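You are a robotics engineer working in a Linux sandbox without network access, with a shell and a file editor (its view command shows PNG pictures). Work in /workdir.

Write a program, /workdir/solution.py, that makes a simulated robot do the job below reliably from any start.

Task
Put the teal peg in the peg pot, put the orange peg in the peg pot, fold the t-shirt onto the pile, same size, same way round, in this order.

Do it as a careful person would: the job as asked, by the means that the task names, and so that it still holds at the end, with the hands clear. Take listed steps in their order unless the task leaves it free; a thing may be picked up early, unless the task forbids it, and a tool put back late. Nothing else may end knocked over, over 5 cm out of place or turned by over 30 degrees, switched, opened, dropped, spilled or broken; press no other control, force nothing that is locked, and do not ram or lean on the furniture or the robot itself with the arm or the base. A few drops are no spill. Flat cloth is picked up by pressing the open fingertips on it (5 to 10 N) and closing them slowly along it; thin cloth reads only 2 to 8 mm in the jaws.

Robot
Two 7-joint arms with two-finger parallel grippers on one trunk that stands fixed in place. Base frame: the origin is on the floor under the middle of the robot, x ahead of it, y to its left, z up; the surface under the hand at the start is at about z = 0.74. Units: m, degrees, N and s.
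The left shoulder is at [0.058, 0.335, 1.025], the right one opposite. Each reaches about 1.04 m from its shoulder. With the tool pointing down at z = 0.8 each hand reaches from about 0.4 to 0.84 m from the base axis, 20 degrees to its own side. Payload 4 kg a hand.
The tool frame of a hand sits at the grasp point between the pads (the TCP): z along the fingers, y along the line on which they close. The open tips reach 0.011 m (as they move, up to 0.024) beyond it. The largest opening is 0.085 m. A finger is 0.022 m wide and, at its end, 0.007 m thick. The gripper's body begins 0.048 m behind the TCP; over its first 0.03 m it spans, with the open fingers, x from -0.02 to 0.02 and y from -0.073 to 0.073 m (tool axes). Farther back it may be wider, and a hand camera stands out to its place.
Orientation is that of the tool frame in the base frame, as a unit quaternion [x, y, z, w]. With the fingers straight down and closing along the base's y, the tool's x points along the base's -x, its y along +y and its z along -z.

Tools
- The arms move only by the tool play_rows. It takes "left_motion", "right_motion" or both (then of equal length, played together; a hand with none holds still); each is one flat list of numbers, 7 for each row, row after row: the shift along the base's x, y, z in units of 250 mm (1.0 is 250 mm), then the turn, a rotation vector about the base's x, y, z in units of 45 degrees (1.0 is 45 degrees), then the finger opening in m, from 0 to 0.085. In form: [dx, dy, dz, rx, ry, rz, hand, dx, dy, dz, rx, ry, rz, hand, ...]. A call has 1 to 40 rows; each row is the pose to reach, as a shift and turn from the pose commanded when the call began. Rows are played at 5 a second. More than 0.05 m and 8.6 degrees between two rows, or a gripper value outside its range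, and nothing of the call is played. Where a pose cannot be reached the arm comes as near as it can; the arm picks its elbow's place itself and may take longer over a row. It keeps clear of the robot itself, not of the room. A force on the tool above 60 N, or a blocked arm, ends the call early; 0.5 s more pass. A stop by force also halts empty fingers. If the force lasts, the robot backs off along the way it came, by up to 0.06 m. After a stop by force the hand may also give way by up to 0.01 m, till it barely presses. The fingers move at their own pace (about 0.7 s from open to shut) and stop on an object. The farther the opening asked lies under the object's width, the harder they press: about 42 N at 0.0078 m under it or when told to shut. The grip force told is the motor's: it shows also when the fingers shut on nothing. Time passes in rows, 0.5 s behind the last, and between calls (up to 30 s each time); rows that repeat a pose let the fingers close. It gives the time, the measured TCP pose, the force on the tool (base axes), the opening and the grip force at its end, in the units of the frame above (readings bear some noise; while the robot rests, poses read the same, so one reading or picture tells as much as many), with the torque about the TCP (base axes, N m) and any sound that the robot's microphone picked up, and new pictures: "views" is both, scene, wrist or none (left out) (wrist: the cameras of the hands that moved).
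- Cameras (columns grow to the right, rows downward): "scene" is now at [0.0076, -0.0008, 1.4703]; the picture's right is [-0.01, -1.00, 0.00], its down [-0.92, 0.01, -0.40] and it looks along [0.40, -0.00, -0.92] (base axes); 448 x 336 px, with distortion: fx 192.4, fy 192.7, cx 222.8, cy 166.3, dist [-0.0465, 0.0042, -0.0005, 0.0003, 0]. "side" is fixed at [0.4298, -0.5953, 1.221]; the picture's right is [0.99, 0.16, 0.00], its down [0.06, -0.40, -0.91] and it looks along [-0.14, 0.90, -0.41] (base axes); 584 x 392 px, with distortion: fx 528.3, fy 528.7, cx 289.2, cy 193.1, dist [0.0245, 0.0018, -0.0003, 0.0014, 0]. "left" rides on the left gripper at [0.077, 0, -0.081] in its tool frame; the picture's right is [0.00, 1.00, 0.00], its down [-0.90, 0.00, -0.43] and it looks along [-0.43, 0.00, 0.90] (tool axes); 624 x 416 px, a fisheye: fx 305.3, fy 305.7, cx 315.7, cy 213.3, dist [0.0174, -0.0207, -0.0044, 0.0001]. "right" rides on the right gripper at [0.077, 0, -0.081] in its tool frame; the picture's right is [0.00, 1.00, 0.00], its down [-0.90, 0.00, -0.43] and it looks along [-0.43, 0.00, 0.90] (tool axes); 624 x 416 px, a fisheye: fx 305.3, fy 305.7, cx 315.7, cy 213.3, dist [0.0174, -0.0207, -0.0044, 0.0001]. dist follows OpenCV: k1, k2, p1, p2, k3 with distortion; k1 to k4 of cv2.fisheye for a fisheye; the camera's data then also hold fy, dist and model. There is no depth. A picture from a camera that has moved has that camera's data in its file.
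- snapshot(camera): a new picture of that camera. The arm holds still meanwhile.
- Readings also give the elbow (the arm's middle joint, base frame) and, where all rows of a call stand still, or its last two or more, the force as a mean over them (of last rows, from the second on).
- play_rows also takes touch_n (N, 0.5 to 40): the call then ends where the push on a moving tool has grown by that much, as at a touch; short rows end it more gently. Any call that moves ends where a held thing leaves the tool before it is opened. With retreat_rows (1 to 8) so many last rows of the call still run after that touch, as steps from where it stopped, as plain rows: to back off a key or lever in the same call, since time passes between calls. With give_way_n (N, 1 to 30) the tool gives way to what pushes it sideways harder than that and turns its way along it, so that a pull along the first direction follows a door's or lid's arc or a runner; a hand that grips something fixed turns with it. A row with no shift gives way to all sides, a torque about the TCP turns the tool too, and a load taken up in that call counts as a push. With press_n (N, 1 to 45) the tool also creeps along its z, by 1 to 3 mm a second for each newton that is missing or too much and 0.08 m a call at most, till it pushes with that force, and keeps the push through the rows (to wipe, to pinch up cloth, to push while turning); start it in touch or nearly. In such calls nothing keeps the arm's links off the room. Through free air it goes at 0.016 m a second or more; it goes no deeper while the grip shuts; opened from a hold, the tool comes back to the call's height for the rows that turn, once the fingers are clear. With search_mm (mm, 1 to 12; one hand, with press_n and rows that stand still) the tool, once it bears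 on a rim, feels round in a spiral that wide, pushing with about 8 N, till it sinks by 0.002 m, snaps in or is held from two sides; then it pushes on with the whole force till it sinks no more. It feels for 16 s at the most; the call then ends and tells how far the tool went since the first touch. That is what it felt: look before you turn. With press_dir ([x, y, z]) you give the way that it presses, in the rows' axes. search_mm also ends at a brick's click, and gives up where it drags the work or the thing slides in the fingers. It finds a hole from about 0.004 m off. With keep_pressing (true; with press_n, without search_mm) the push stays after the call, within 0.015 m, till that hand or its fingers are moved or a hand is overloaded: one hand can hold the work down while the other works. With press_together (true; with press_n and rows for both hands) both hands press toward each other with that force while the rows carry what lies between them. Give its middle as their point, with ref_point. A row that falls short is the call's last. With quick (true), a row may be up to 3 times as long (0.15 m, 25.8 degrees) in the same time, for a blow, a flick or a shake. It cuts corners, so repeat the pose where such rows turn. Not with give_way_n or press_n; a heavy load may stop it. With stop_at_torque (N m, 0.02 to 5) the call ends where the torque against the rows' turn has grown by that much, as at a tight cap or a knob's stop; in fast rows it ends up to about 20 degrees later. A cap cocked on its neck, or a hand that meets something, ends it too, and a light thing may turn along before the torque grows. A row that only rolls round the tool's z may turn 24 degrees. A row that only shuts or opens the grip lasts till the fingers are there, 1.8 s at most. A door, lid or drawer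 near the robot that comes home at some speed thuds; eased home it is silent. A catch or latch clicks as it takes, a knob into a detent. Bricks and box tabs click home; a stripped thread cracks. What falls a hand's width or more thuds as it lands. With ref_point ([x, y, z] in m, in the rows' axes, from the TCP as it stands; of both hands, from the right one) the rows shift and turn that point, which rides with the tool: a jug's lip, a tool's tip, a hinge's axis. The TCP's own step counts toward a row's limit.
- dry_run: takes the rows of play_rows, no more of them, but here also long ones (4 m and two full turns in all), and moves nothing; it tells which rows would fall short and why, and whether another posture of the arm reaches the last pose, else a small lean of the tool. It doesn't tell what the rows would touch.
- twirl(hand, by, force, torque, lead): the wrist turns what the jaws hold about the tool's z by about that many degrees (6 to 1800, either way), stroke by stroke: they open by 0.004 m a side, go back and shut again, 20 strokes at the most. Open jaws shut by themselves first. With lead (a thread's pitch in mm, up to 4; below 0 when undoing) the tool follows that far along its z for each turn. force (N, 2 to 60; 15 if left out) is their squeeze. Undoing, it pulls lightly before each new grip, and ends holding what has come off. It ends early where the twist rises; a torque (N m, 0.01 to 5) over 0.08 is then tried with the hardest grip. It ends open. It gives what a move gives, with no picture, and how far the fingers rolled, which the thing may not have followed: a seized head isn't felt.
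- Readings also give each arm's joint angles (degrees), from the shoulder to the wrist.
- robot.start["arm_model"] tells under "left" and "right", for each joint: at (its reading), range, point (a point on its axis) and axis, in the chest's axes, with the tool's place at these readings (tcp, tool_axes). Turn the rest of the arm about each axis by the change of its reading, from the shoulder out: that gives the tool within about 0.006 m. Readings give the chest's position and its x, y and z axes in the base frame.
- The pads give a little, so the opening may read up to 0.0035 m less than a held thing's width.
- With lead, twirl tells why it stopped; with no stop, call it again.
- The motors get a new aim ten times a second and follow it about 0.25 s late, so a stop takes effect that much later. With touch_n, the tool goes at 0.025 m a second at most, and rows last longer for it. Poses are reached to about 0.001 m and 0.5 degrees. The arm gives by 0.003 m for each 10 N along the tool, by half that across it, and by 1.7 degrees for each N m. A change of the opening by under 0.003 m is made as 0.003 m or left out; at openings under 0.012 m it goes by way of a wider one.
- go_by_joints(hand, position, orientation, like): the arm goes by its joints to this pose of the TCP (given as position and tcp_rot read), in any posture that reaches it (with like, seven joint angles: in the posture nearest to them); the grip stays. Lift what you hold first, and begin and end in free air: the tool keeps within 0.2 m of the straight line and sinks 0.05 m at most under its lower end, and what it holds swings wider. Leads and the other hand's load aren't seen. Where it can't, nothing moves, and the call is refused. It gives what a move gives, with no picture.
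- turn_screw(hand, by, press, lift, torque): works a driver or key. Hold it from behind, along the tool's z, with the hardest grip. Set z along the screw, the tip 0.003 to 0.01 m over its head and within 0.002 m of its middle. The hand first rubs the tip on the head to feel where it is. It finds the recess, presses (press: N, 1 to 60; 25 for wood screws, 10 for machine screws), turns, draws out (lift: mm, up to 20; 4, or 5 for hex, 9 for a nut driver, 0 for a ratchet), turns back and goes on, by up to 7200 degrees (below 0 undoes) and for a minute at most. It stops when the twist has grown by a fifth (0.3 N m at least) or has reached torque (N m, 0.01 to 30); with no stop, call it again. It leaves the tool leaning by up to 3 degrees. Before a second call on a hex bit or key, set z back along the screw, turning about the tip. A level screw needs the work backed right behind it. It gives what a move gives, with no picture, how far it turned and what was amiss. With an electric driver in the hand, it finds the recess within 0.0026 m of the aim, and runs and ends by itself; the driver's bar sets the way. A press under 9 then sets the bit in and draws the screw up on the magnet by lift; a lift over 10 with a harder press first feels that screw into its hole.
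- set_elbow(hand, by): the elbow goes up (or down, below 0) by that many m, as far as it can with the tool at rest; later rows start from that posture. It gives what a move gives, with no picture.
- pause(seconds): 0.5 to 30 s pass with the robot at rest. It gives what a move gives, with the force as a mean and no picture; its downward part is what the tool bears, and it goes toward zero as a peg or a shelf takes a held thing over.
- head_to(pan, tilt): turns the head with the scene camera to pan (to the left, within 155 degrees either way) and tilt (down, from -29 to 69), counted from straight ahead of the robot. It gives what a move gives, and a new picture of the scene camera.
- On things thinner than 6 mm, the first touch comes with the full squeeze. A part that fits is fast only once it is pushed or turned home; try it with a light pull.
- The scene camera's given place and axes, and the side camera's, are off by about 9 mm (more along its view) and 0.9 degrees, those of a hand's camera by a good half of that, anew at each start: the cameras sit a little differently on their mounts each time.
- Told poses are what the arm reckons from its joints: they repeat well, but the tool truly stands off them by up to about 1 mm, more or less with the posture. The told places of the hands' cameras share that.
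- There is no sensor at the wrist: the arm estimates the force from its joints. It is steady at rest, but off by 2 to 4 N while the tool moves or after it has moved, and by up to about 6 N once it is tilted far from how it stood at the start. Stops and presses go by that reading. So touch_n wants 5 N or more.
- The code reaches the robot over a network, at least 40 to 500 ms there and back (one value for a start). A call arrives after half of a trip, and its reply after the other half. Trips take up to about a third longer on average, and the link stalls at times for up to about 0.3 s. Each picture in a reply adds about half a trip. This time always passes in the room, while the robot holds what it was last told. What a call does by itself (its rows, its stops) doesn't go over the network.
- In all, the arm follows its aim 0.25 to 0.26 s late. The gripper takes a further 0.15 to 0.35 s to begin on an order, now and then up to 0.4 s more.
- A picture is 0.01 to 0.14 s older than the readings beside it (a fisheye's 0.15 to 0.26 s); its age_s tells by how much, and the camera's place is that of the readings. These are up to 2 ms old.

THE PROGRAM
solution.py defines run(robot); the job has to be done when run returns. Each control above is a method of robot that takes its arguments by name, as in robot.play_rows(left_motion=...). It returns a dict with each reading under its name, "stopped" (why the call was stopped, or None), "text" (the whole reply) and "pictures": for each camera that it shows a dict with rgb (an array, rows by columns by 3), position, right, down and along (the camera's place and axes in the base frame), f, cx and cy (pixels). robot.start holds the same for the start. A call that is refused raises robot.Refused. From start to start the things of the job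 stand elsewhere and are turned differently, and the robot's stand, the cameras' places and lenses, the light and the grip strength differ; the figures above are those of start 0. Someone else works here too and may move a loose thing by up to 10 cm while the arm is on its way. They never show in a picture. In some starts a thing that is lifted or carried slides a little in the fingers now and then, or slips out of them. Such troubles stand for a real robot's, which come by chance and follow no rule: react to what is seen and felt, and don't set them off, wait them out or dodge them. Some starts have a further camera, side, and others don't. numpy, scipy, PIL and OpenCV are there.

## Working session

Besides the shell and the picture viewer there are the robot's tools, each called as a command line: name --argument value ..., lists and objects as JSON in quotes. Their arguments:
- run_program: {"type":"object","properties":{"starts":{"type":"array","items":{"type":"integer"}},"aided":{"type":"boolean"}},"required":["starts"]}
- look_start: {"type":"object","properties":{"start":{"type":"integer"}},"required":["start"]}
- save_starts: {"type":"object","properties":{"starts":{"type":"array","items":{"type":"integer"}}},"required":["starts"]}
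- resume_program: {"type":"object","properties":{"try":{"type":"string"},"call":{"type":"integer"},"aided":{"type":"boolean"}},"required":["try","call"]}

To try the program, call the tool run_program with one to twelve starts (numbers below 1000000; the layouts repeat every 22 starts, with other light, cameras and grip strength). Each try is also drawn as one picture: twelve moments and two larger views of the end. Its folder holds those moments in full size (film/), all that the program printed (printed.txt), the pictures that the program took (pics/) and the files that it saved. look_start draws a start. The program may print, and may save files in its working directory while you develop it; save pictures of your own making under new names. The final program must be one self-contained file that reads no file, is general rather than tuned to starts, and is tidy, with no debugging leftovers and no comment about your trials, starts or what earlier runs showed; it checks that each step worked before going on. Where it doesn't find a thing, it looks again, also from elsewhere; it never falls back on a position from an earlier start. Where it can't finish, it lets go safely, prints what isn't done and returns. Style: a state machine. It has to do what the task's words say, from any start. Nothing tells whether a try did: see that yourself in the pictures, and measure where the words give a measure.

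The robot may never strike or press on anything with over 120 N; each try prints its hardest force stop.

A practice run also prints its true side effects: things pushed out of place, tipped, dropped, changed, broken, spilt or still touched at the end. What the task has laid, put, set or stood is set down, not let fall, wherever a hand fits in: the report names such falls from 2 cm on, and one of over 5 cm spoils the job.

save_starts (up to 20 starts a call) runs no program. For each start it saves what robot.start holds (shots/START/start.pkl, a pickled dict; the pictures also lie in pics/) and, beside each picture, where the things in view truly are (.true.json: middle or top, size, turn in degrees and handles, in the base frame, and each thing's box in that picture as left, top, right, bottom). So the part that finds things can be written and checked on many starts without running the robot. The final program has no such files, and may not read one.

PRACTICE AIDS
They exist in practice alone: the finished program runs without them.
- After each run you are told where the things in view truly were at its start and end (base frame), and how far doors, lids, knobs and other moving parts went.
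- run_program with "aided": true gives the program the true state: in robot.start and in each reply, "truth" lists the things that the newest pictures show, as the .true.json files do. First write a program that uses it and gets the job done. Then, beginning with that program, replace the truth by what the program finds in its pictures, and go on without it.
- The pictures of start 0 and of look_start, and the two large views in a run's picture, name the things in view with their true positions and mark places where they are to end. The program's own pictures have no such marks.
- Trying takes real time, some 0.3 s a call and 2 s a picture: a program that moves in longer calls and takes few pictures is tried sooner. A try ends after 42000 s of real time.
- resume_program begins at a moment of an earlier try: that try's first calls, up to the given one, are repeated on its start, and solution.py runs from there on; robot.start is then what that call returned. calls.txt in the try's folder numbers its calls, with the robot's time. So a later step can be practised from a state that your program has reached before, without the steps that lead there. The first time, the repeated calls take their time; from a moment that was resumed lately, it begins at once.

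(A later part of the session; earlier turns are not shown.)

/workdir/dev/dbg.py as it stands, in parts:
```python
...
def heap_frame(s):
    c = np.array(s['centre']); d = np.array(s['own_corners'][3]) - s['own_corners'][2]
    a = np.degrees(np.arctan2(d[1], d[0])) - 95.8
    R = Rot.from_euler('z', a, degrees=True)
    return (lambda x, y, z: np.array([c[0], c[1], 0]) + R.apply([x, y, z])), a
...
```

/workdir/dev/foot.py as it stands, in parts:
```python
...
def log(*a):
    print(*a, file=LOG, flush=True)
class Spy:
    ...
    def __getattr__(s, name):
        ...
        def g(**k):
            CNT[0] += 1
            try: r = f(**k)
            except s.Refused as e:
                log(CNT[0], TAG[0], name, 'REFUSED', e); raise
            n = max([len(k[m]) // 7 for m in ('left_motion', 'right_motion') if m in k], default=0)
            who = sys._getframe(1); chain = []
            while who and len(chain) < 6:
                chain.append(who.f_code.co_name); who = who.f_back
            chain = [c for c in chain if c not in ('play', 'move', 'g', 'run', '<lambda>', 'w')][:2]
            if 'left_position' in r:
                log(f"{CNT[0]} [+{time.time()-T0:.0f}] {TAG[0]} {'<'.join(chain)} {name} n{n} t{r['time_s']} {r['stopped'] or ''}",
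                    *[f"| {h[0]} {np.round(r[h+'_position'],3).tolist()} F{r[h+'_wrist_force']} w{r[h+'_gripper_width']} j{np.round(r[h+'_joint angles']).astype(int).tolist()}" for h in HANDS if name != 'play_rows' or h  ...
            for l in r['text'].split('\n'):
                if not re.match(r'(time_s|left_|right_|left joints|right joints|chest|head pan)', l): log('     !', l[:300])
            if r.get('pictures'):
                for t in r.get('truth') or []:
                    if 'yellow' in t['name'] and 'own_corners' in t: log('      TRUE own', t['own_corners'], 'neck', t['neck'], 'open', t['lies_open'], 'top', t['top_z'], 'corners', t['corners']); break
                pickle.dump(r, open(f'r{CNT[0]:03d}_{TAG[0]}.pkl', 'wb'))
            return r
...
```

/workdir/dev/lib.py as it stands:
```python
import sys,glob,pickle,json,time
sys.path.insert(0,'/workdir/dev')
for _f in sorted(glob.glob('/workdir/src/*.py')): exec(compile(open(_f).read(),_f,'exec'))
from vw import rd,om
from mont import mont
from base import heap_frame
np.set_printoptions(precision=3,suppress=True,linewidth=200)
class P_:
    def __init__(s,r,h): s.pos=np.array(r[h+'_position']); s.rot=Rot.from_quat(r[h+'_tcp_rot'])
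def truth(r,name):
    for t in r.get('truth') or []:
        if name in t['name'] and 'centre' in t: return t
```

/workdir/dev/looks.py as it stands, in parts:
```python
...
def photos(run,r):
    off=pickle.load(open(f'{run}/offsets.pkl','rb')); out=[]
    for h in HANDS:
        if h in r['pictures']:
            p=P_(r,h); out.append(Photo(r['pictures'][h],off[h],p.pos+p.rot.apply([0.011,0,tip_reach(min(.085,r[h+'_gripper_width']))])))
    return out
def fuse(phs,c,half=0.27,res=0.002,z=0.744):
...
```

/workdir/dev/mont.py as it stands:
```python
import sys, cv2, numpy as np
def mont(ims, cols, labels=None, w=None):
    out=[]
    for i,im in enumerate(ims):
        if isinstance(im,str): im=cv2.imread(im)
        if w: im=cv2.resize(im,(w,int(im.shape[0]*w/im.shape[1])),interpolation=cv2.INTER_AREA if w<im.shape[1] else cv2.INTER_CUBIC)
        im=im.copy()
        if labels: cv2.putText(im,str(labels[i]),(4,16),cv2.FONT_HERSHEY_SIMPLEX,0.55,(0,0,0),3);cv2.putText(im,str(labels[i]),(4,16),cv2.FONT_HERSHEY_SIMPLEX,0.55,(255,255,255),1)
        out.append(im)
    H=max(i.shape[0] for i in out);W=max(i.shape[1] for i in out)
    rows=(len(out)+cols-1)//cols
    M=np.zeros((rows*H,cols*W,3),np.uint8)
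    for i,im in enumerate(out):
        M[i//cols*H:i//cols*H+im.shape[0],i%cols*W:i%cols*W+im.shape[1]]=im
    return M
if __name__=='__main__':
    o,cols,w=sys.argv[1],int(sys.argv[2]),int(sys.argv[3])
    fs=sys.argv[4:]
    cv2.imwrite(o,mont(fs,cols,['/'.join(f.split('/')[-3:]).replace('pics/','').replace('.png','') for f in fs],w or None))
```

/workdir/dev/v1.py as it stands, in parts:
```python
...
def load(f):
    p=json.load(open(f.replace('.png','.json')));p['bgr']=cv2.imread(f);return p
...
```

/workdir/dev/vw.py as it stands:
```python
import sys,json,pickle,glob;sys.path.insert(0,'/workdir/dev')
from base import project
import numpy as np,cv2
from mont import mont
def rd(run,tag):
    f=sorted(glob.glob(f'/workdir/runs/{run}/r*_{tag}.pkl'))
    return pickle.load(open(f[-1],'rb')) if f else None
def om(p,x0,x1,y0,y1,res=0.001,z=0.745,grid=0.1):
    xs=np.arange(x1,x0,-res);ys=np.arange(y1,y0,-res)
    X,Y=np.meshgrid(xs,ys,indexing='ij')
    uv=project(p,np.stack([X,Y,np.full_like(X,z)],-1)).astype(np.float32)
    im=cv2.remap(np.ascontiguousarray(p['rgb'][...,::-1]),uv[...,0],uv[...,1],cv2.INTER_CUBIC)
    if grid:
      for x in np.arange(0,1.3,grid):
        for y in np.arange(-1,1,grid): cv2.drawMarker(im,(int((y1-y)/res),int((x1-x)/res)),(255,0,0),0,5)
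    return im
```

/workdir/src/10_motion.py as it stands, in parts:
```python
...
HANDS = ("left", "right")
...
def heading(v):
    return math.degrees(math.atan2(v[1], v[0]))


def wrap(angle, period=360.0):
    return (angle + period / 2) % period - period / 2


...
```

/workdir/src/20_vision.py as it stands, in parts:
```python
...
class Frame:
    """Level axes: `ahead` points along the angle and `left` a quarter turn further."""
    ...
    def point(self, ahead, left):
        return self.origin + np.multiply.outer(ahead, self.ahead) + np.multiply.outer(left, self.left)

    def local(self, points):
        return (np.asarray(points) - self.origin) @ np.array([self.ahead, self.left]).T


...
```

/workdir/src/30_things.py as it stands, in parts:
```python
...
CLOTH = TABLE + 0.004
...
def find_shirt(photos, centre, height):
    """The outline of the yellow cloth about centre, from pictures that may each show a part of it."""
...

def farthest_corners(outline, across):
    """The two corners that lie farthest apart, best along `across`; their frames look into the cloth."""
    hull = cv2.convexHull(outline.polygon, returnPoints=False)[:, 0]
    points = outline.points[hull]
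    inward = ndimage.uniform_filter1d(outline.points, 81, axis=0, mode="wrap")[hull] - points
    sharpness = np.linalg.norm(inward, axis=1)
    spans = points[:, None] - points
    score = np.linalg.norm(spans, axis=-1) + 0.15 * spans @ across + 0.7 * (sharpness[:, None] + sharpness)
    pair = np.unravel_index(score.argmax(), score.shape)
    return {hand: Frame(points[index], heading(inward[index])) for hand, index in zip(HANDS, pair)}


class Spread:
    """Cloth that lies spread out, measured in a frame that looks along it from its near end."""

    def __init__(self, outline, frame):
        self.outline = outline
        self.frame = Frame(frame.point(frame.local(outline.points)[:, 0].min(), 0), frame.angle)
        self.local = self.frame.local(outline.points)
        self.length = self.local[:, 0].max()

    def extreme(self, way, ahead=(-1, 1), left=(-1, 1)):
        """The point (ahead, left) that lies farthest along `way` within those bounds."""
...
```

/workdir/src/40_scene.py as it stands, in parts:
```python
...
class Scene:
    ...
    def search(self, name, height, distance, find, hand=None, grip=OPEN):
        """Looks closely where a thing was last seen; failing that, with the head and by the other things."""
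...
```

View /workdir/tmp/a.png

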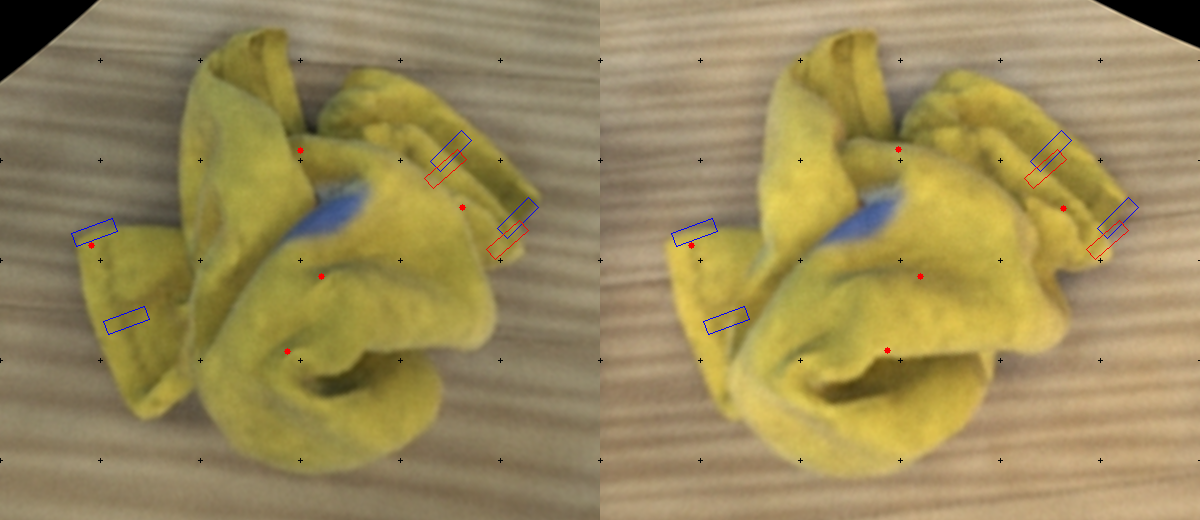

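```bash
cd /workdir; cat > dev/pins.py <<'E'
# finger footprints of each pinch over the look before it:  pins.py BATCH [starts] tagregex res cols [half] [max]
import sys; sys.path.insert(0,'/workdir/dev')
from looks import *
import re
from kin import *
def pinches(run):
    out=[];L=open(run+'/log.txt').read().split('\n')
    for i,l in enumerate(L):
        if l.startswith('    PINCH'): out.append(eval(l[9:]))
    return out
if __name__=='__main__':
    b=sys.argv[1]; starts=eval(sys.argv[2]); res=float(sys.argv[4]); cols=int(sys.argv[5]); half=float(sys.argv[6]); mx=int(sys.argv[7]); ims=[];lab=[]
    for n in starts:
        run=glob.glob(f'/workdir/runs/{b}_start{n}')[0]; k=0
        for p in pinches(run):
            if not re.search(sys.argv[3],p['tag']): continue
            fs=[f for f in sorted(glob.glob(run+'/r*.pkl')) if int(os.path.basename(f)[1:4])<p['call']]
            for f in fs[::-1]:
                r=pickle.load(open(f,'rb'))
                if 'left' in r['pictures'] or 'right' in r['pictures']: break
            s=truth(r,'yellow'); im,px=fuse(photos(run,r),np.array(s['centre'][:2]),half,res)
            for h,(tip,yaw,op,w) in p['hands'].items():
                g=Frame(np.array(tip[:2]),yaw+90)
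                for s_ in (1,-1): cv2.polylines(im,[px(g.point((op/2+np.array([0,.007,.007,0]))*s_,np.array([.011,.011,-.011,-.011])))],True,(255,0,0) if w>0.0008 else (0,0,255),1)
            ims.append(im); lab.append(f"{n} {p['tag'][:11]} "+' '.join(f'{v[3]*1000:.1f}' for v in p['hands'].values())); k+=1
            if k>=mx: break
    cv2.imwrite('/workdir/tmp/a.png',mont(ims,cols,lab))
E
cat dev/kin.py; python3 - <<'E'
import sys; sys.path.insert(0,'/workdir/dev')
from looks import *
import re
ims=[];lab=[]
for n,calls in ((44,None),(45,None),(55,None)):
    run=f'/workdir/runs/007_start{n}'; L=[l for l in open(run+'/log.txt') if ' pinch<' in l and 'spread_by' not in l]
    for l in L:
        m=re.findall(r'\| (\w) (\[[^]]*\]) F(\[[^]]*\]) w([\d.]+)',l)
        if min(float(x[3]) for x in m)<0.01:
            c=int(l.split()[0]); fs=[f for f in sorted(glob.glob(run+'/r*.pkl')) if int(os.path.basename(f)[1:4])<c]
            for f in fs[::-1]:
                r=pickle.load(open(f,'rb'))
                if 'left' in r['pictures']: break
            s=truth(r,'yellow'); im,px=fuse(photos(run,r),np.array(s['centre'][:2]),.26,.0013)
            for x in m: cv2.circle(im,tuple(px(np.array(eval(x[1]))[:2])),4,(255,0,0) if float(x[3])>0.001 else (0,0,255),2)
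            ims.append(im); lab.append(f"{n} {c} "+' '.join(x[3] for x in m))
print(lab)
cv2.imwrite('tmp/a.png',mont(ims[:6],3,lab))
E
```

```text
import numpy as np
from scipy.spatial.transform import Rotation as Rot
def rod(a,t):
    K=np.array([[0,-a[2],a[1]],[a[2],0,-a[0]],[-a[1],a[0],0]]);return np.eye(3)+np.sin(t)*K+(1-np.cos(t))*K@K
class Kin:
    def __init__(s,start,hand):
        m=start['arm_model'][hand];s.q0=np.radians(m['at']);s.P=np.array(m['point'])+start['chest position'];s.A=np.array(m['axis']);s.A/=np.linalg.norm(s.A,axis=1)[:,None]
        s.t=np.array(m['tcp'])+start['chest position'];s.R=Rot.from_matrix(np.array(m['tool_axes']).T).as_matrix();s.lim=np.radians(m['range'])
    def fk(s,q):
        R=np.eye(3);t=np.zeros(3);P=[];A=[]
        for i in range(7):
            P.append(R@s.P[i]+t);A.append(R@s.A[i])
            Ri=rod(s.A[i],q[i]-s.q0[i]);t=t+R@(s.P[i]-Ri@s.P[i]);R=R@Ri
        p=R@s.t+t;P=np.array(P);A=np.array(A)
        return p,R@s.R,np.vstack([np.cross(A,p-P).T,A.T]),P
    def step(s,q,p,R,W=None,null=None,iters=8):
        W=np.ones(7) if W is None else W
        for k in range(iters):
            c,Rc,J,_=s.fk(q);e=np.r_[p-c,Rot.from_matrix(R@Rc.T).as_rotvec()]
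            if np.abs(e).max()<2e-4 and k>0: break
            w=W.copy()
            for _ in range(3):
                Jp=(w[:,None]*J.T)@np.linalg.inv(J@(w[:,None]*J.T)+1e-4*np.eye(6))
                dq=Jp@e
                if null is not None: dq=dq+(np.eye(7)-Jp@J)@null(q,k)
                bad=((q+dq<s.lim[:,0])|(q+dq>s.lim[:,1]))&(w>1e-5)
                if not bad.any():break
                w[bad]=1e-6
            q=np.clip(q+dq*min(1,0.3/max(1e-9,np.abs(dq).max())),s.lim[:,0],s.lim[:,1])
        c,Rc,J,_=s.fk(q)
        return q,np.linalg.norm(p-c),np.degrees(Rot.from_matrix(R@Rc.T).magnitude())
['44 42 0.0019 0.0', '45 42 0.002 0.002', '45 51 0.0024 0.0015', '45 59 0.0 0.0024', '45 66 0.0 0.0029', '45 73 0.0 0.0024', '45 80 0.0 0.0024', '55 46 0.0024 0.0015']
```

View /workdir/tmp/a.png

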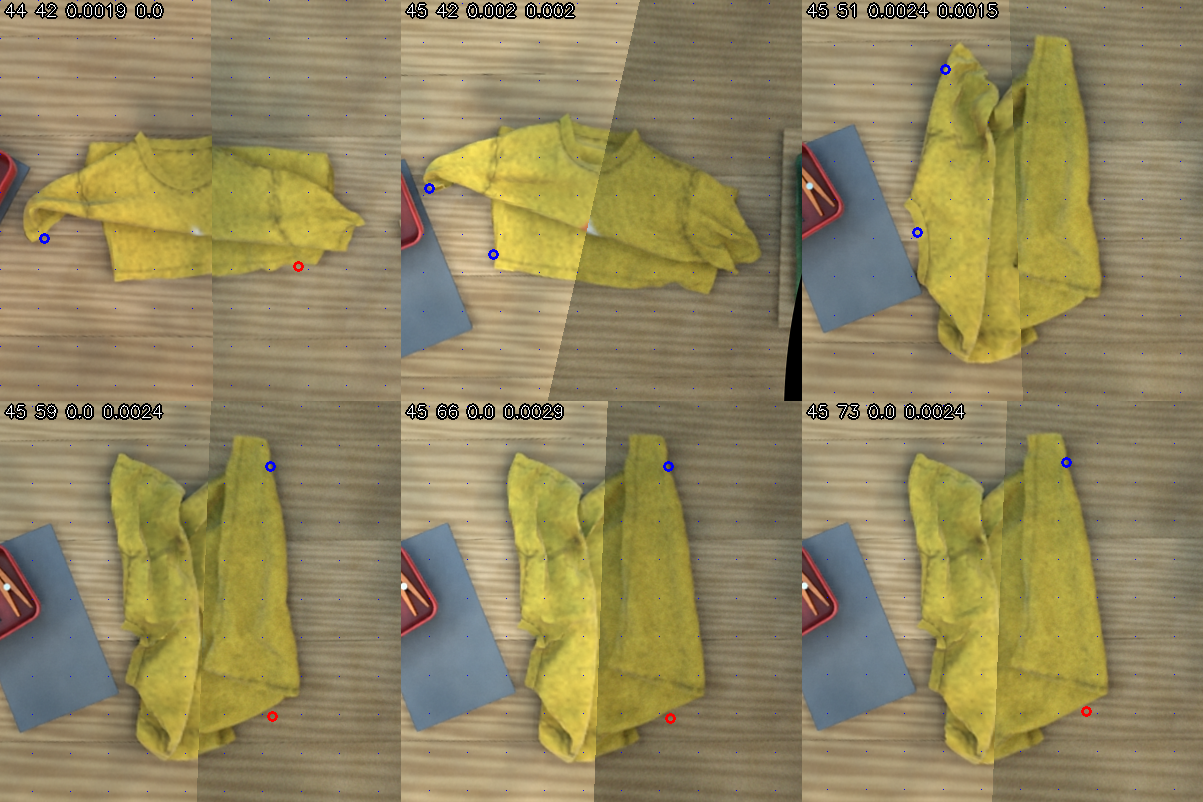

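```bash
cd /workdir; grep -v TRUE runs/007_start55/log.txt | sed -n '/== turn_over/,$p' | sed -E 's/play_rows //' | cut -c1-330 | head -20; grep -h "left the tool\|leaves\|slip\|slid" runs/007_*/log.txt | cut -c1-200| head; python3 - <<'E'
import sys; sys.path.insert(0,'/workdir/dev')
from lib import *
r=pickle.load(open('/workdir/runs/007_start44/r039_spread_by_cuffs.pkl','rb'))
for t in r['truth']:
    if 'shirt' in t['name'] or 'pile' in t['name']: print(t)
S=pickle.load(open('/workdir/runs/007_start44/r000_start.pkl','rb'))
for t in S['truth']:
    if 'yellow' not in t['name'] and ('shirt' in t['name'] or 'pile' in t['name']): print(t)
E
```

```text
== turn_over
    lane {'origin': [0.3155, -0.1789], 'angle': 0.1}
40 [+1898] turn_over pinch<turn_over n19 t122.2  | l [0.459, -0.411, 0.793] F[5.2, 22.2, 5.8] w0.0296 j[77, 74, 11, 43, 41, 43, -86] | r [0.503, -0.426, 0.792] F[-6.1, -23.0, -2.0] w0.0299 j[-20, 39, -8, 105, 2, 36, 6]
41 [+1929] turn_over look<spread n19 t127.1  | l [0.384, -0.271, 0.986] F[0.8, -0.1, -0.5] w0.0707 j[70, 50, 14, 42, -2, 80, -106] | r [0.596, -0.262, 0.99] F[-0.9, -0.2, 0.2] w0.0707 j[0, 36, -16, 67, 12, 80, -25]
     ! left hand out of reach, approached as far as the arm can: row 14 (row 14: the arm would meet the other arm; short by 0.01 m and 4.0 degrees)
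42 [+1938] turn_over look<spread n7 t129.3  | l [0.383, -0.269, 0.989] F[-0.2, 1.1, 0.3] w0.0852 j[70, 50, 14, 41, -3, 81, -107] | r [0.602, -0.26, 1.008] F[-0.5, 0.0, 0.9] w0.0852 j[0, 36, -16, 64, 11, 82, -24]
     ! left hand out of reach, approached as far as the arm can: row 2 (row 2: the arm would meet the other arm; short by 0.02 m and 5.0 degrees)
43 [+1948] turn_over look<spread n7 t131.6  | l [0.382, -0.266, 0.992] F[0.1, -0.4, 0.3] w0.0852 j[70, 49, 14, 42, -3, 81, -108] | r [0.608, -0.257, 1.021] F[-1.6, -1.1, -0.1] w0.0852 j[-3, 38, -24, 60, 16, 86, -27]
     ! left hand out of reach, approached as far as the arm can: row 2 (row 2: the arm would meet the other arm; short by 0.019 m and 5.0 degrees)
    spread {'origin': [0.4677, -0.4299], 'angle': 81.4} len 0.449 area 0.0488
== turn_over
    lane {'origin': [0.3155, -0.1789], 'angle': 0.1}
44 [+1970] turn_over pinch<turn_over n13 t136.3  | l [0.45, -0.419, 0.794] F[-6.5, 4.1, 1.3] w0.0299 j[80, 76, 21, 36, 23, 46, -72] | r [0.509, -0.411, 0.794] F[7.1, -3.6, 1.2] w0.0296 j[-25, 42, -21, 102, 20, 41, -12]
45 [+2004] turn_over pinch<turn_over n2 t137.6  | l [0.45, -0.42, 0.768] F[-6.3, 3.0, 3.9] w0.0304 j[80, 78, 22, 36, 24, 44, -74] | r [0.509, -0.411, 0.767] F[4.5, -3.1, 7.9] w0.0299 j[-24, 44, -20, 103, 22, 38, -13]
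46 [+2049] turn_over pinch<turn_over n2 t139.5  | l [0.451, -0.419, 0.767] F[-6.7, 4.0, 4.7] w0.0024 j[80, 78, 22, 36, 24, 44, -74] | r [0.51, -0.41, 0.768] F[6.7, -1.6, 8.5] w0.0015 j[-24, 44, -20, 103, 22, 37, -13]
47 [+2182] turn_over carry<carry n17 t143.6 stopped in row 16 (right hand): the force on the tool passed its limit at 76 N (the readings are from after the stop) (hand on the other arm); the commanded pose is now the measured one | l [0.296, -0.214, 1.172] F[-0.6, 1.3, 0.2] w0.0024 j[72, 25, 6, 55, 0, 80, -110] | r [0.355, -0.23
     ! stops so far: 1, the hardest at 76 N
     ! stopped in row 16 (right hand): the force on the tool passed its limit at 76 N (the readings are from after the stop) (hand on the other arm); the commanded pose is now the measured one
     ! taken
== put_down
{'name': 'yellow t-shirt', 'centre': [0.49, -0.06, 0.749], 'corners': [[0.439, 0.159, 0.749], [0.429, -0.253, 0.744], [0.553, -0.229, 0.757], [0.495, 0.162, 0.741]], 'top_z': 0.774, 'own_corners': [[0.389, 0.047, 0.742], [0.424, -0.206, 0.742], [0.465, -0.25, 0.757], [0.45, 0.168, 0.741]], 'lies_open': 0.4, 'neck': [0.569, -0.031, 0.756]}
{'name': 'folded blue t-shirt', 'centre': [0.377, -0.467, 0.78], 'size': [0.189, 0.229, 0.021], 'yaw': -70.0, 'tilt': 0, 'foot_top_z': [0.77, 0.791]}
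{'name': 'folded green t-shirt', 'centre': [0.385, -0.458, 0.759], 'size': [0.189, 0.229, 0.021], 'yaw': -72.0, 'tilt': 0, 'foot_top_z': [0.747, 0.771]}
```

```bash
cd /workdir; cat dev/fake2.py
```

```text
# offline stand-in: kinematics + flat rendering + scripted cloth
import sys,pickle,json,os,copy,io,contextlib,traceback
sys.path.insert(0,'/workdir/dev')
import numpy as np,cv2
from scipy.spatial.transform import Rotation as Rot
from kin import Kin
from base import heap_frame
H=('left','right')
def u(a): return np.array([np.cos(np.radians(a)),np.sin(np.radians(a))])
def place(o,a,P): P=np.asarray(P,float); return np.asarray(o)[:2]+P[:,:1]*u(a)+P[:,1:]*u(a+90)
def rect(o,a,l,w): return place(o,a,[(l/2,w/2),(-l/2,w/2),(-l/2,-w/2),(l/2,-w/2)])
def sym(h): return h+[(a,-l) for a,l in h[::-1]]
HEAP=[(0.008,0.117),(-0.04,0.115),(-0.09,0.095),(-0.09,0.07),(-0.11,0.02),(-0.09,-0.04),(-0.05,-0.08),(0,-0.105),(0.033,-0.111),(0.1,-0.04),(0.11,0.02),(0.09,0.05),(0.015,0.06)]
LAY1=sym([(-0.125,0.14),(0,0.155),(-0.005,0.215),(0.02,0.21),(0.075,0.135),(0.11,0.045)])
FLAT=sym([(0,0.045),(0.012,0.06),(0.042,0.135),(0.13,0.222),(0.195,0.17),(0.185,0.155),(0.435,0.155)])
def segd(a,b,c,d):
    t=np.linspace(0,1,9)[:,None];P=a+(b-a)*t;v=d-c;s=np.clip((P-c)@v/max(v@v,1e-12),0,1)[:,None]
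    return np.linalg.norm(P-c-s*v,axis=1).min()
PILES=pickle.load(open('/workdir/tmp/world.pkl','rb'))
class Fake:
    class Refused(Exception): pass
    def __init__(s,n):
        s.start=pickle.load(open(f'/workdir/shots/{n}/start.pkl','rb')); s.W=copy.deepcopy(PILES[n%22])
        s.K={h:Kin(s.start,h) for h in H}; s.q={h:s.K[h].q0.copy() for h in H}
        s.cmd={h:(np.array(s.start[h+'_position']),Rot.from_quat(s.start[h+'_tcp_rot'])) for h in H}
        s.g={h:0.085 for h in H}; s.held={h:None for h in H}; s.t=0; s.stage=0; s.awake=0; s.calls=0; s.npics=0
        s.cloth=place(*s.W['heap'],HEAP); s.cz=0.744; s.rays={}; s.tag=''; s.stat={}; s.info={}; s.head=s.start['head pan, tilt']
    def worst(s,k,v):
        d=s.stat.setdefault(s.tag,{}); 
        if v<d.get(k,9e9): d[k]=v; s.info[s.tag,k]=f"(c{s.calls} "+' '.join(f'{np.round(s.cmd[h][0],2)}' if k!='lim' else f'{np.degrees(s.q[h]).round().astype(int)}' for h in H)+')'
    def caps(s,h):
        p,R,_,P=s.K[h].fk(s.q[h]); z=R[:,2]; w=s.g[h]/2+0.025
        return [(P[1],P[3],.046),(P[3],P[5],.046),(P[5],p-.12*z,.046),(p-.12*z,p-.07*z,.038),(p-.05*z+R[:,1]*(w-.01),p-.05*z-R[:,1]*(w-.01),.02),(p-.04*z,p+.012*z,.012),(p+R@[.077,0,-.09],p+R@[.04,0,-.1],.02)]
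    def check(s):
        C={h:s.caps(h) for h in H}
        s.worst('arms',min(segd(a,b,c,d)-r-r2 for a,b,r in C['left'] for c,d,r2 in C['right']))
        for h in H:
            s.worst('lim',np.degrees(np.minimum(s.q[h]-s.K[h].lim[:,0],s.K[h].lim[:,1]-s.q[h])[[0,1,2,4,5,6]].min()))
            s.worst('-j3',-abs(np.degrees(s.q[h][2])))
            for i,(a,b,r) in enumerate(C[h][2:]):
                P=np.linspace(a,b,5)
                if i!=3: s.worst('table',P[:,2].min()-r-0.74)
                for k,(l,w,top) in (('pot',(.12,.1,.786)),('pile',(.26,.21,.791))):
                    if i==3 and (k=='pot' and 'peg' in s.tag or k=='pile' and s.tag=='stack'): continue
                    o,an=s.W[k]; L=np.abs((P[:,:2]-o)@np.array([u(an),u(an+90)]).T)-[l/2,w/2]
                    s.worst(k,np.linalg.norm(np.maximum(np.c_[L,P[:,2]-top],0),axis=1).min()-r)
    def tips(s,h): return s.cmd[h][0]+s.cmd[h][1].apply([0,0,.024])
    def reply(s,cams,text=''):
        r={'stopped':None,'text':text,'time_s':round(s.t,1),'pictures':{}}; s.calls+=1
        for h in H:
            r[h+'_position']=s.cmd[h][0].tolist(); r[h+'_tcp_rot']=s.cmd[h][1].as_quat().tolist(); r[h+'_wrist_force']=[0,0,0];r[h+'_grasp_force']=0
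            r[h+'_gripper_width']=s.g[h] if s.g[h]>0 or not s.held[h] else (0.003 if s.held[h][0]=='cloth' else 0.0187); r[h+'_joint angles']=np.degrees(s.q[h]).round(1).tolist()
        if os.environ.get('V'): sys.stderr.write(f"{s.tag[:14]:14s} "+' | '.join(f"{np.round(s.cmd[h][0],2)} {np.degrees(s.q[h]).round().astype(int)}" for h in H)+'\n')
        for c in cams: r['pictures'][c]=s.render(c); s.npics+=1
        return r
    def render(s,c):
        p=dict(s.start['pictures'][c])
        if c=='scene':
            A=Rot.from_euler('ZY',[s.head[0],s.head[1]],degrees=True).as_matrix(); p['right'],p['down'],p['along']=-A[:,1],-A[:,2],A[:,0]
        else:
            pos,R=s.cmd[c]; p['position']=pos+R.apply([.077,0,-.081]); p['right'],p['down'],p['along']=R.apply([[0,1,0],[-.9028,0,-.4301],[-.4301,0,.9028]])
        hh,ww=p['rgb'].shape[:2]
        if c not in s.rays:
            Km=np.array([[p['f'],0,p['cx']],[0,p['fy'],p['cy']],[0,0,1.]]);px=np.dstack(np.meshgrid(np.arange(ww),np.arange(hh))).reshape(-1,1,2).astype(float)
            f=(cv2.fisheye.undistortPoints if p['model']=='fisheye' else cv2.undistortPoints)(px,Km,np.array(p['dist'],float))[:,0]; s.rays[c]=np.c_[np.clip(f,-10,10),np.ones(len(f))].astype(np.float32)
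        d=s.rays[c]@np.array([p['right'],p['down'],p['along']],np.float32); d=d[:,:2]/np.minimum(d[:,2:],-0.05)
        im=np.full((hh,ww,3),115,np.uint8)
        def paint(poly,z,col):
            lo=poly.min(0)-.01;res=max(0.0007,np.ptp(poly,axis=0).max()/700);M=np.zeros(tuple((np.ptp(poly,axis=0)[::-1]/res+.02/res).astype(int)+2),np.uint8);cv2.fillPoly(M,[np.round((poly-lo)/res).astype(np.int32)],1)
            g=((np.array(p['position'][:2])-lo+d*(z-p['position'][2]))/res).astype(np.float32).reshape(hh,ww,2)
            im[cv2.remap(M,g[...,0],g[...,1],cv2.INTER_NEAREST)>0]=col
        W=s.W
        paint(rect(*W['table'],.8,1.2),.74,(184,160,123)); paint(rect(*W['mat'],.14,.24),.746,(110,125,140))
        paint(rect(*W['pile'],.218,.178),.782,(70,110,190)); paint(rect(W['pile'][0]-.07*u(W['pile'][1]),0,.03,.03),.791,(200,50,60))
        paint(rect(*W['pot'],.12,.1),.786,(170,25,35))
        for k,col in (('teal',(30,150,160)),('orange',(235,120,50))):
            if not any(v and v[0]==k for v in s.held.values()): paint(rect(*W[k],.076,.02),.753,col)
        paint(s.cloth,s.cz,(215,190,55)); p['rgb']=im; return p
    def released(s,T):
        s.stage+=1
        if len(T)==2: m=(T['left']+T['right'])[:2]/2; d=T['left']-T['right']; a=np.degrees(np.arctan2(d[1],d[0]))-90
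        if s.stage==1: s.cloth=place(m,a,LAY1)
        if s.stage==2:
            s.o=m-u(a)*(0.425 if m[0]>s.cloth[:,0].mean() else 0.045); s.a=a; s.loc=np.array(FLAT)
        if s.stage==3: s.loc[:,1]=np.minimum(s.loc[:,1],.095)
        if s.stage==4: s.loc[:,1]=np.maximum(s.loc[:,1],-.095)
        if s.stage==5:
            if (m-s.o)@u(s.a)>.229: s.loc[:,0]=np.where(s.loc[:,0]>.229,.229,.458-s.loc[:,0])
            else: s.loc[:,0]=np.minimum(s.loc[:,0],.229)
        if 2<=s.stage<=5: s.cloth=place(s.o,s.a,s.loc)
        if s.stage>=6: s.cloth=rect(list(T.values())[0][:2]+u(s.W['pile'][1])*.105,s.W['pile'][1],.229,.19); s.cz=.797
    def play_rows(s,views=None,**k):
        M={h:np.array(k[h+'_motion']).reshape(-1,7) for h in H if h+'_motion' in k}; n=len(list(M.values())[0]); assert 1<=n<=40 and all(len(m)==n for m in M.values())
        O=dict(s.cmd); text=''; stop=None
        for i in range(n):
            rel={}
            for h,m in M.items():
                p=O[h][0]+m[i,:3]*.25; R=Rot.from_rotvec(m[i,3:6]*45,degrees=True)*O[h][1]
                d=np.linalg.norm(p-s.cmd[h][0]);a=np.degrees((R*s.cmd[h][1].inv()).magnitude()); assert d<=.05 and a<=8.6,(d,a)
                s.q[h],e,er=s.K[h].step(s.q[h],p,R.as_matrix()); s.cmd[h]=(p,R)
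                s.worst('-err',-e)
                if m[i,6]==0 and s.g[h]>0:
                    t=s.tips(h)
                    for c in ('teal','orange'):
                        if np.linalg.norm(t[:2]-s.W[c][0])<.03: s.held[h]=(c,R.inv().apply(np.r_[s.W[c][0],.753]-p),R.inv().apply(np.r_[u(s.W[c][1]),0]))
                    if not s.held[h] and t[2]<.8 and cv2.pointPolygonTest(s.cloth.astype(np.float32),tuple(t[:2]),True)>-.013: s.held[h]=('cloth',)
                    s.t+=.7
                if m[i,6]>0 and s.held[h]:
                    if s.held[h][0]=='cloth': rel[h]=s.tips(h)
                    else: v=R.apply(s.held[h][2]); s.W[s.held[h][0]]=((p+R.apply(s.held[h][1]))[:2],np.degrees(np.arctan2(v[1],v[0])))
                    s.held[h]=None
                s.g[h]=m[i,6]
            if rel: s.released(rel); s.awake+=1.5
            s.check(); s.t+=.2
            if any(v and v[0]=='cloth' for v in s.held.values()): s.awake+=.2
        s.t+=.75
        if any(v and v[0]=='cloth' for v in s.held.values()): s.awake+=1.1
        return s.reply({'wrist':list(M),'both':list(M)+['scene'],'scene':['scene'],None:[]}[views],text)
    def go_by_joints(s,hand,position,orientation,like):
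        R=Rot.from_quat(orientation); s.q[hand]=s.K[hand].step(np.radians(like),np.array(position),R.as_matrix(),iters=30)[0]; s.cmd[hand]=(np.array(position),R); s.t+=4; s.worst('unwind',1)
        return s.reply([])
    def head_to(s,pan,tilt): s.head=(pan,tilt); s.t+=1.5; return s.reply(['scene'])
    def pause(s,seconds): s.t+=seconds; return s.reply([])
def one(n,patch):
    G={'__name__':'sol'}; import glob,types
    m=types.ModuleType('sol'); sys.modules['sol']=m; G=m.__dict__
    for f in sorted(glob.glob('/workdir/src/*.py')): exec(compile(open(f).read(),f,'exec'),G)
    G['mount_offset']=lambda *a:(np.zeros(3),0.5)
    if patch: G['P'].update(patch)
    R=Fake(n); J=G['Job']
    for name in [k for k,v in vars(J).items() if callable(v) and v.__code__.co_argcount==1 and k not in('run','__init__')]:
        def w(f,name=name):
            def g(self): R.tag=name; return f(self)
            g.__name__=name; return g
        setattr(J,name,w(getattr(J,name)))
    o=io.StringIO()
    with contextlib.redirect_stdout(o):
        try: G['run'](R)
        except Exception: print(traceback.format_exc()[-700:])
    LIM={'arms':.04,'lim':12,'-j3':-80,'table':.004,'pot':.006,'pile':.006,'-err':-.003,'unwind':2}
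    bad=[f"{t}:{k}={v:.3g}{R.info[t,k] if k!='unwind' else ''}" for t,d in R.stat.items() for k,v in d.items() if v<LIM[k] and not(t=='survey' and k in('unwind','-j3'))]
    return f"{n} stage {R.stage} t {R.t:.0f} awake {R.awake:.0f} calls {R.calls} pics {R.npics} {' '.join(bad)} | {o.getvalue().strip()[-600:]}"
if __name__=='__main__':
    from multiprocessing import Pool
    patch=eval(sys.argv[2]) if len(sys.argv)>2 else {}
    with Pool(2) as p:
        for l in p.starmap(one,[(n,patch) for n in eval(sys.argv[1])]): print(l)
```

```bash
cd /workdir; python3 - <<'E'
import re
s=open('src/30_things.py').read()
old=s[s.index('def farthest_corners'):s.index('class Spread')]
new='''def farthest_corners(outline, across):
    """Where to grip the two corners that lie farthest apart, best along `across`."""
    hull = cv2.convexHull(outline.polygon, returnPoints=False)[:, 0]
    points = outline.points[hull]
    inward = ndimage.uniform_filter1d(outline.points, 81, axis=0, mode="wrap")[hull] - points
    sharpness = np.linalg.norm(inward, axis=1)
    spans = points[:, None] - points
    score = np.linalg.norm(spans, axis=-1) + 0.15 * spans @ across + 0.7 * (sharpness[:, None] + sharpness)
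    pair = np.unravel_index(score.argmax(), score.shape)
    return {hand: beside_corner(outline, hull[index], inward[index]) for hand, index in zip(HANDS, pair)}


def beside_corner(outline, index, inward):
    """A frame just inside a corner of the cloth, which looks along the straighter of its two edges."""
    corner = outline.points[index]
    edges = [outline.points.take(index + way * np.arange(8, 80), axis=0, mode="wrap") for way in (1, -1)]
    edge = min(edges, key=lambda edge: np.linalg.svd(edge - edge.mean(axis=0), compute_uv=False)[1])[:50]
    line = Frame(edge.mean(axis=0), heading(edge[25:].mean(axis=0) - edge[:25].mean(axis=0)))
    return Frame(line.point(line.local(corner)[0] + 0.023, 0.012 * np.sign(line.left @ inward)), line.angle)


'''
s=s.replace(old,new); open('src/30_things.py','w').write(s)
E
python3 - <<'E'
import sys; sys.path.insert(0,'/workdir/dev')
from looks import *
for run in sorted(glob.glob('/workdir/runs/007_*')):
    f=sorted(glob.glob(run+'/r*_spread_by_cuffs.pkl'))[0]; r=pickle.load(open(f,'rb')); ph=photos(run,r)[0]
    S=pickle.load(open(run+'/r000_start.pkl','rb')); s=truth(S,'yellow'); F,a=heap_frame(s); fr=Frame(F(0,0,0)[:2],a)
    o=find_shirt([ph],fr.origin,CLOTH); c=farthest_corners(o,np.array([0,1.]))
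    print(run[-2:],list(r['pictures']),[(fr.local(g.origin).round(3).tolist(),round(wrap(g.angle-a,180))) for g in c.values()])
print('want (-0.008,0.095) 20   (0.038,-0.092) 45')
E
```

```text
44 ['right'] [([-0.012, 0.097], 15), ([0.041, -0.096], 45)]
45 ['right'] [([-0.025, 0.101], 20), ([0.036, -0.091], 46)]
46 ['right'] [([-0.017, 0.1], 15), ([0.033, -0.084], 45)]
47 ['right'] [([-0.016, 0.102], 16), ([0.04, -0.089], 46)]
48 ['right'] [([-0.011, 0.102], 14), ([0.04, -0.091], 45)]
49 ['left'] [([-0.012, 0.102], 15), ([0.041, -0.09], 46)]
53 ['right'] [([-0.011, 0.103], 15), ([0.04, -0.089], 44)]
55 ['right'] [([-0.014, 0.1], 17), ([0.037, -0.093], 44)]
56 ['right'] [([-0.011, 0.1], 13), ([0.035, -0.094], 43)]
62 ['right'] [([-0.012, 0.105], 15), ([0.039, -0.088], 45)]
63 ['right'] [([-0.011, 0.099], 16), ([0.04, -0.093], 46)]
65 ['left'] [([-0.013, 0.1], 16), ([0.039, -0.094], 44)]
want (-0.008,0.095) 20   (0.038,-0.092) 45
```

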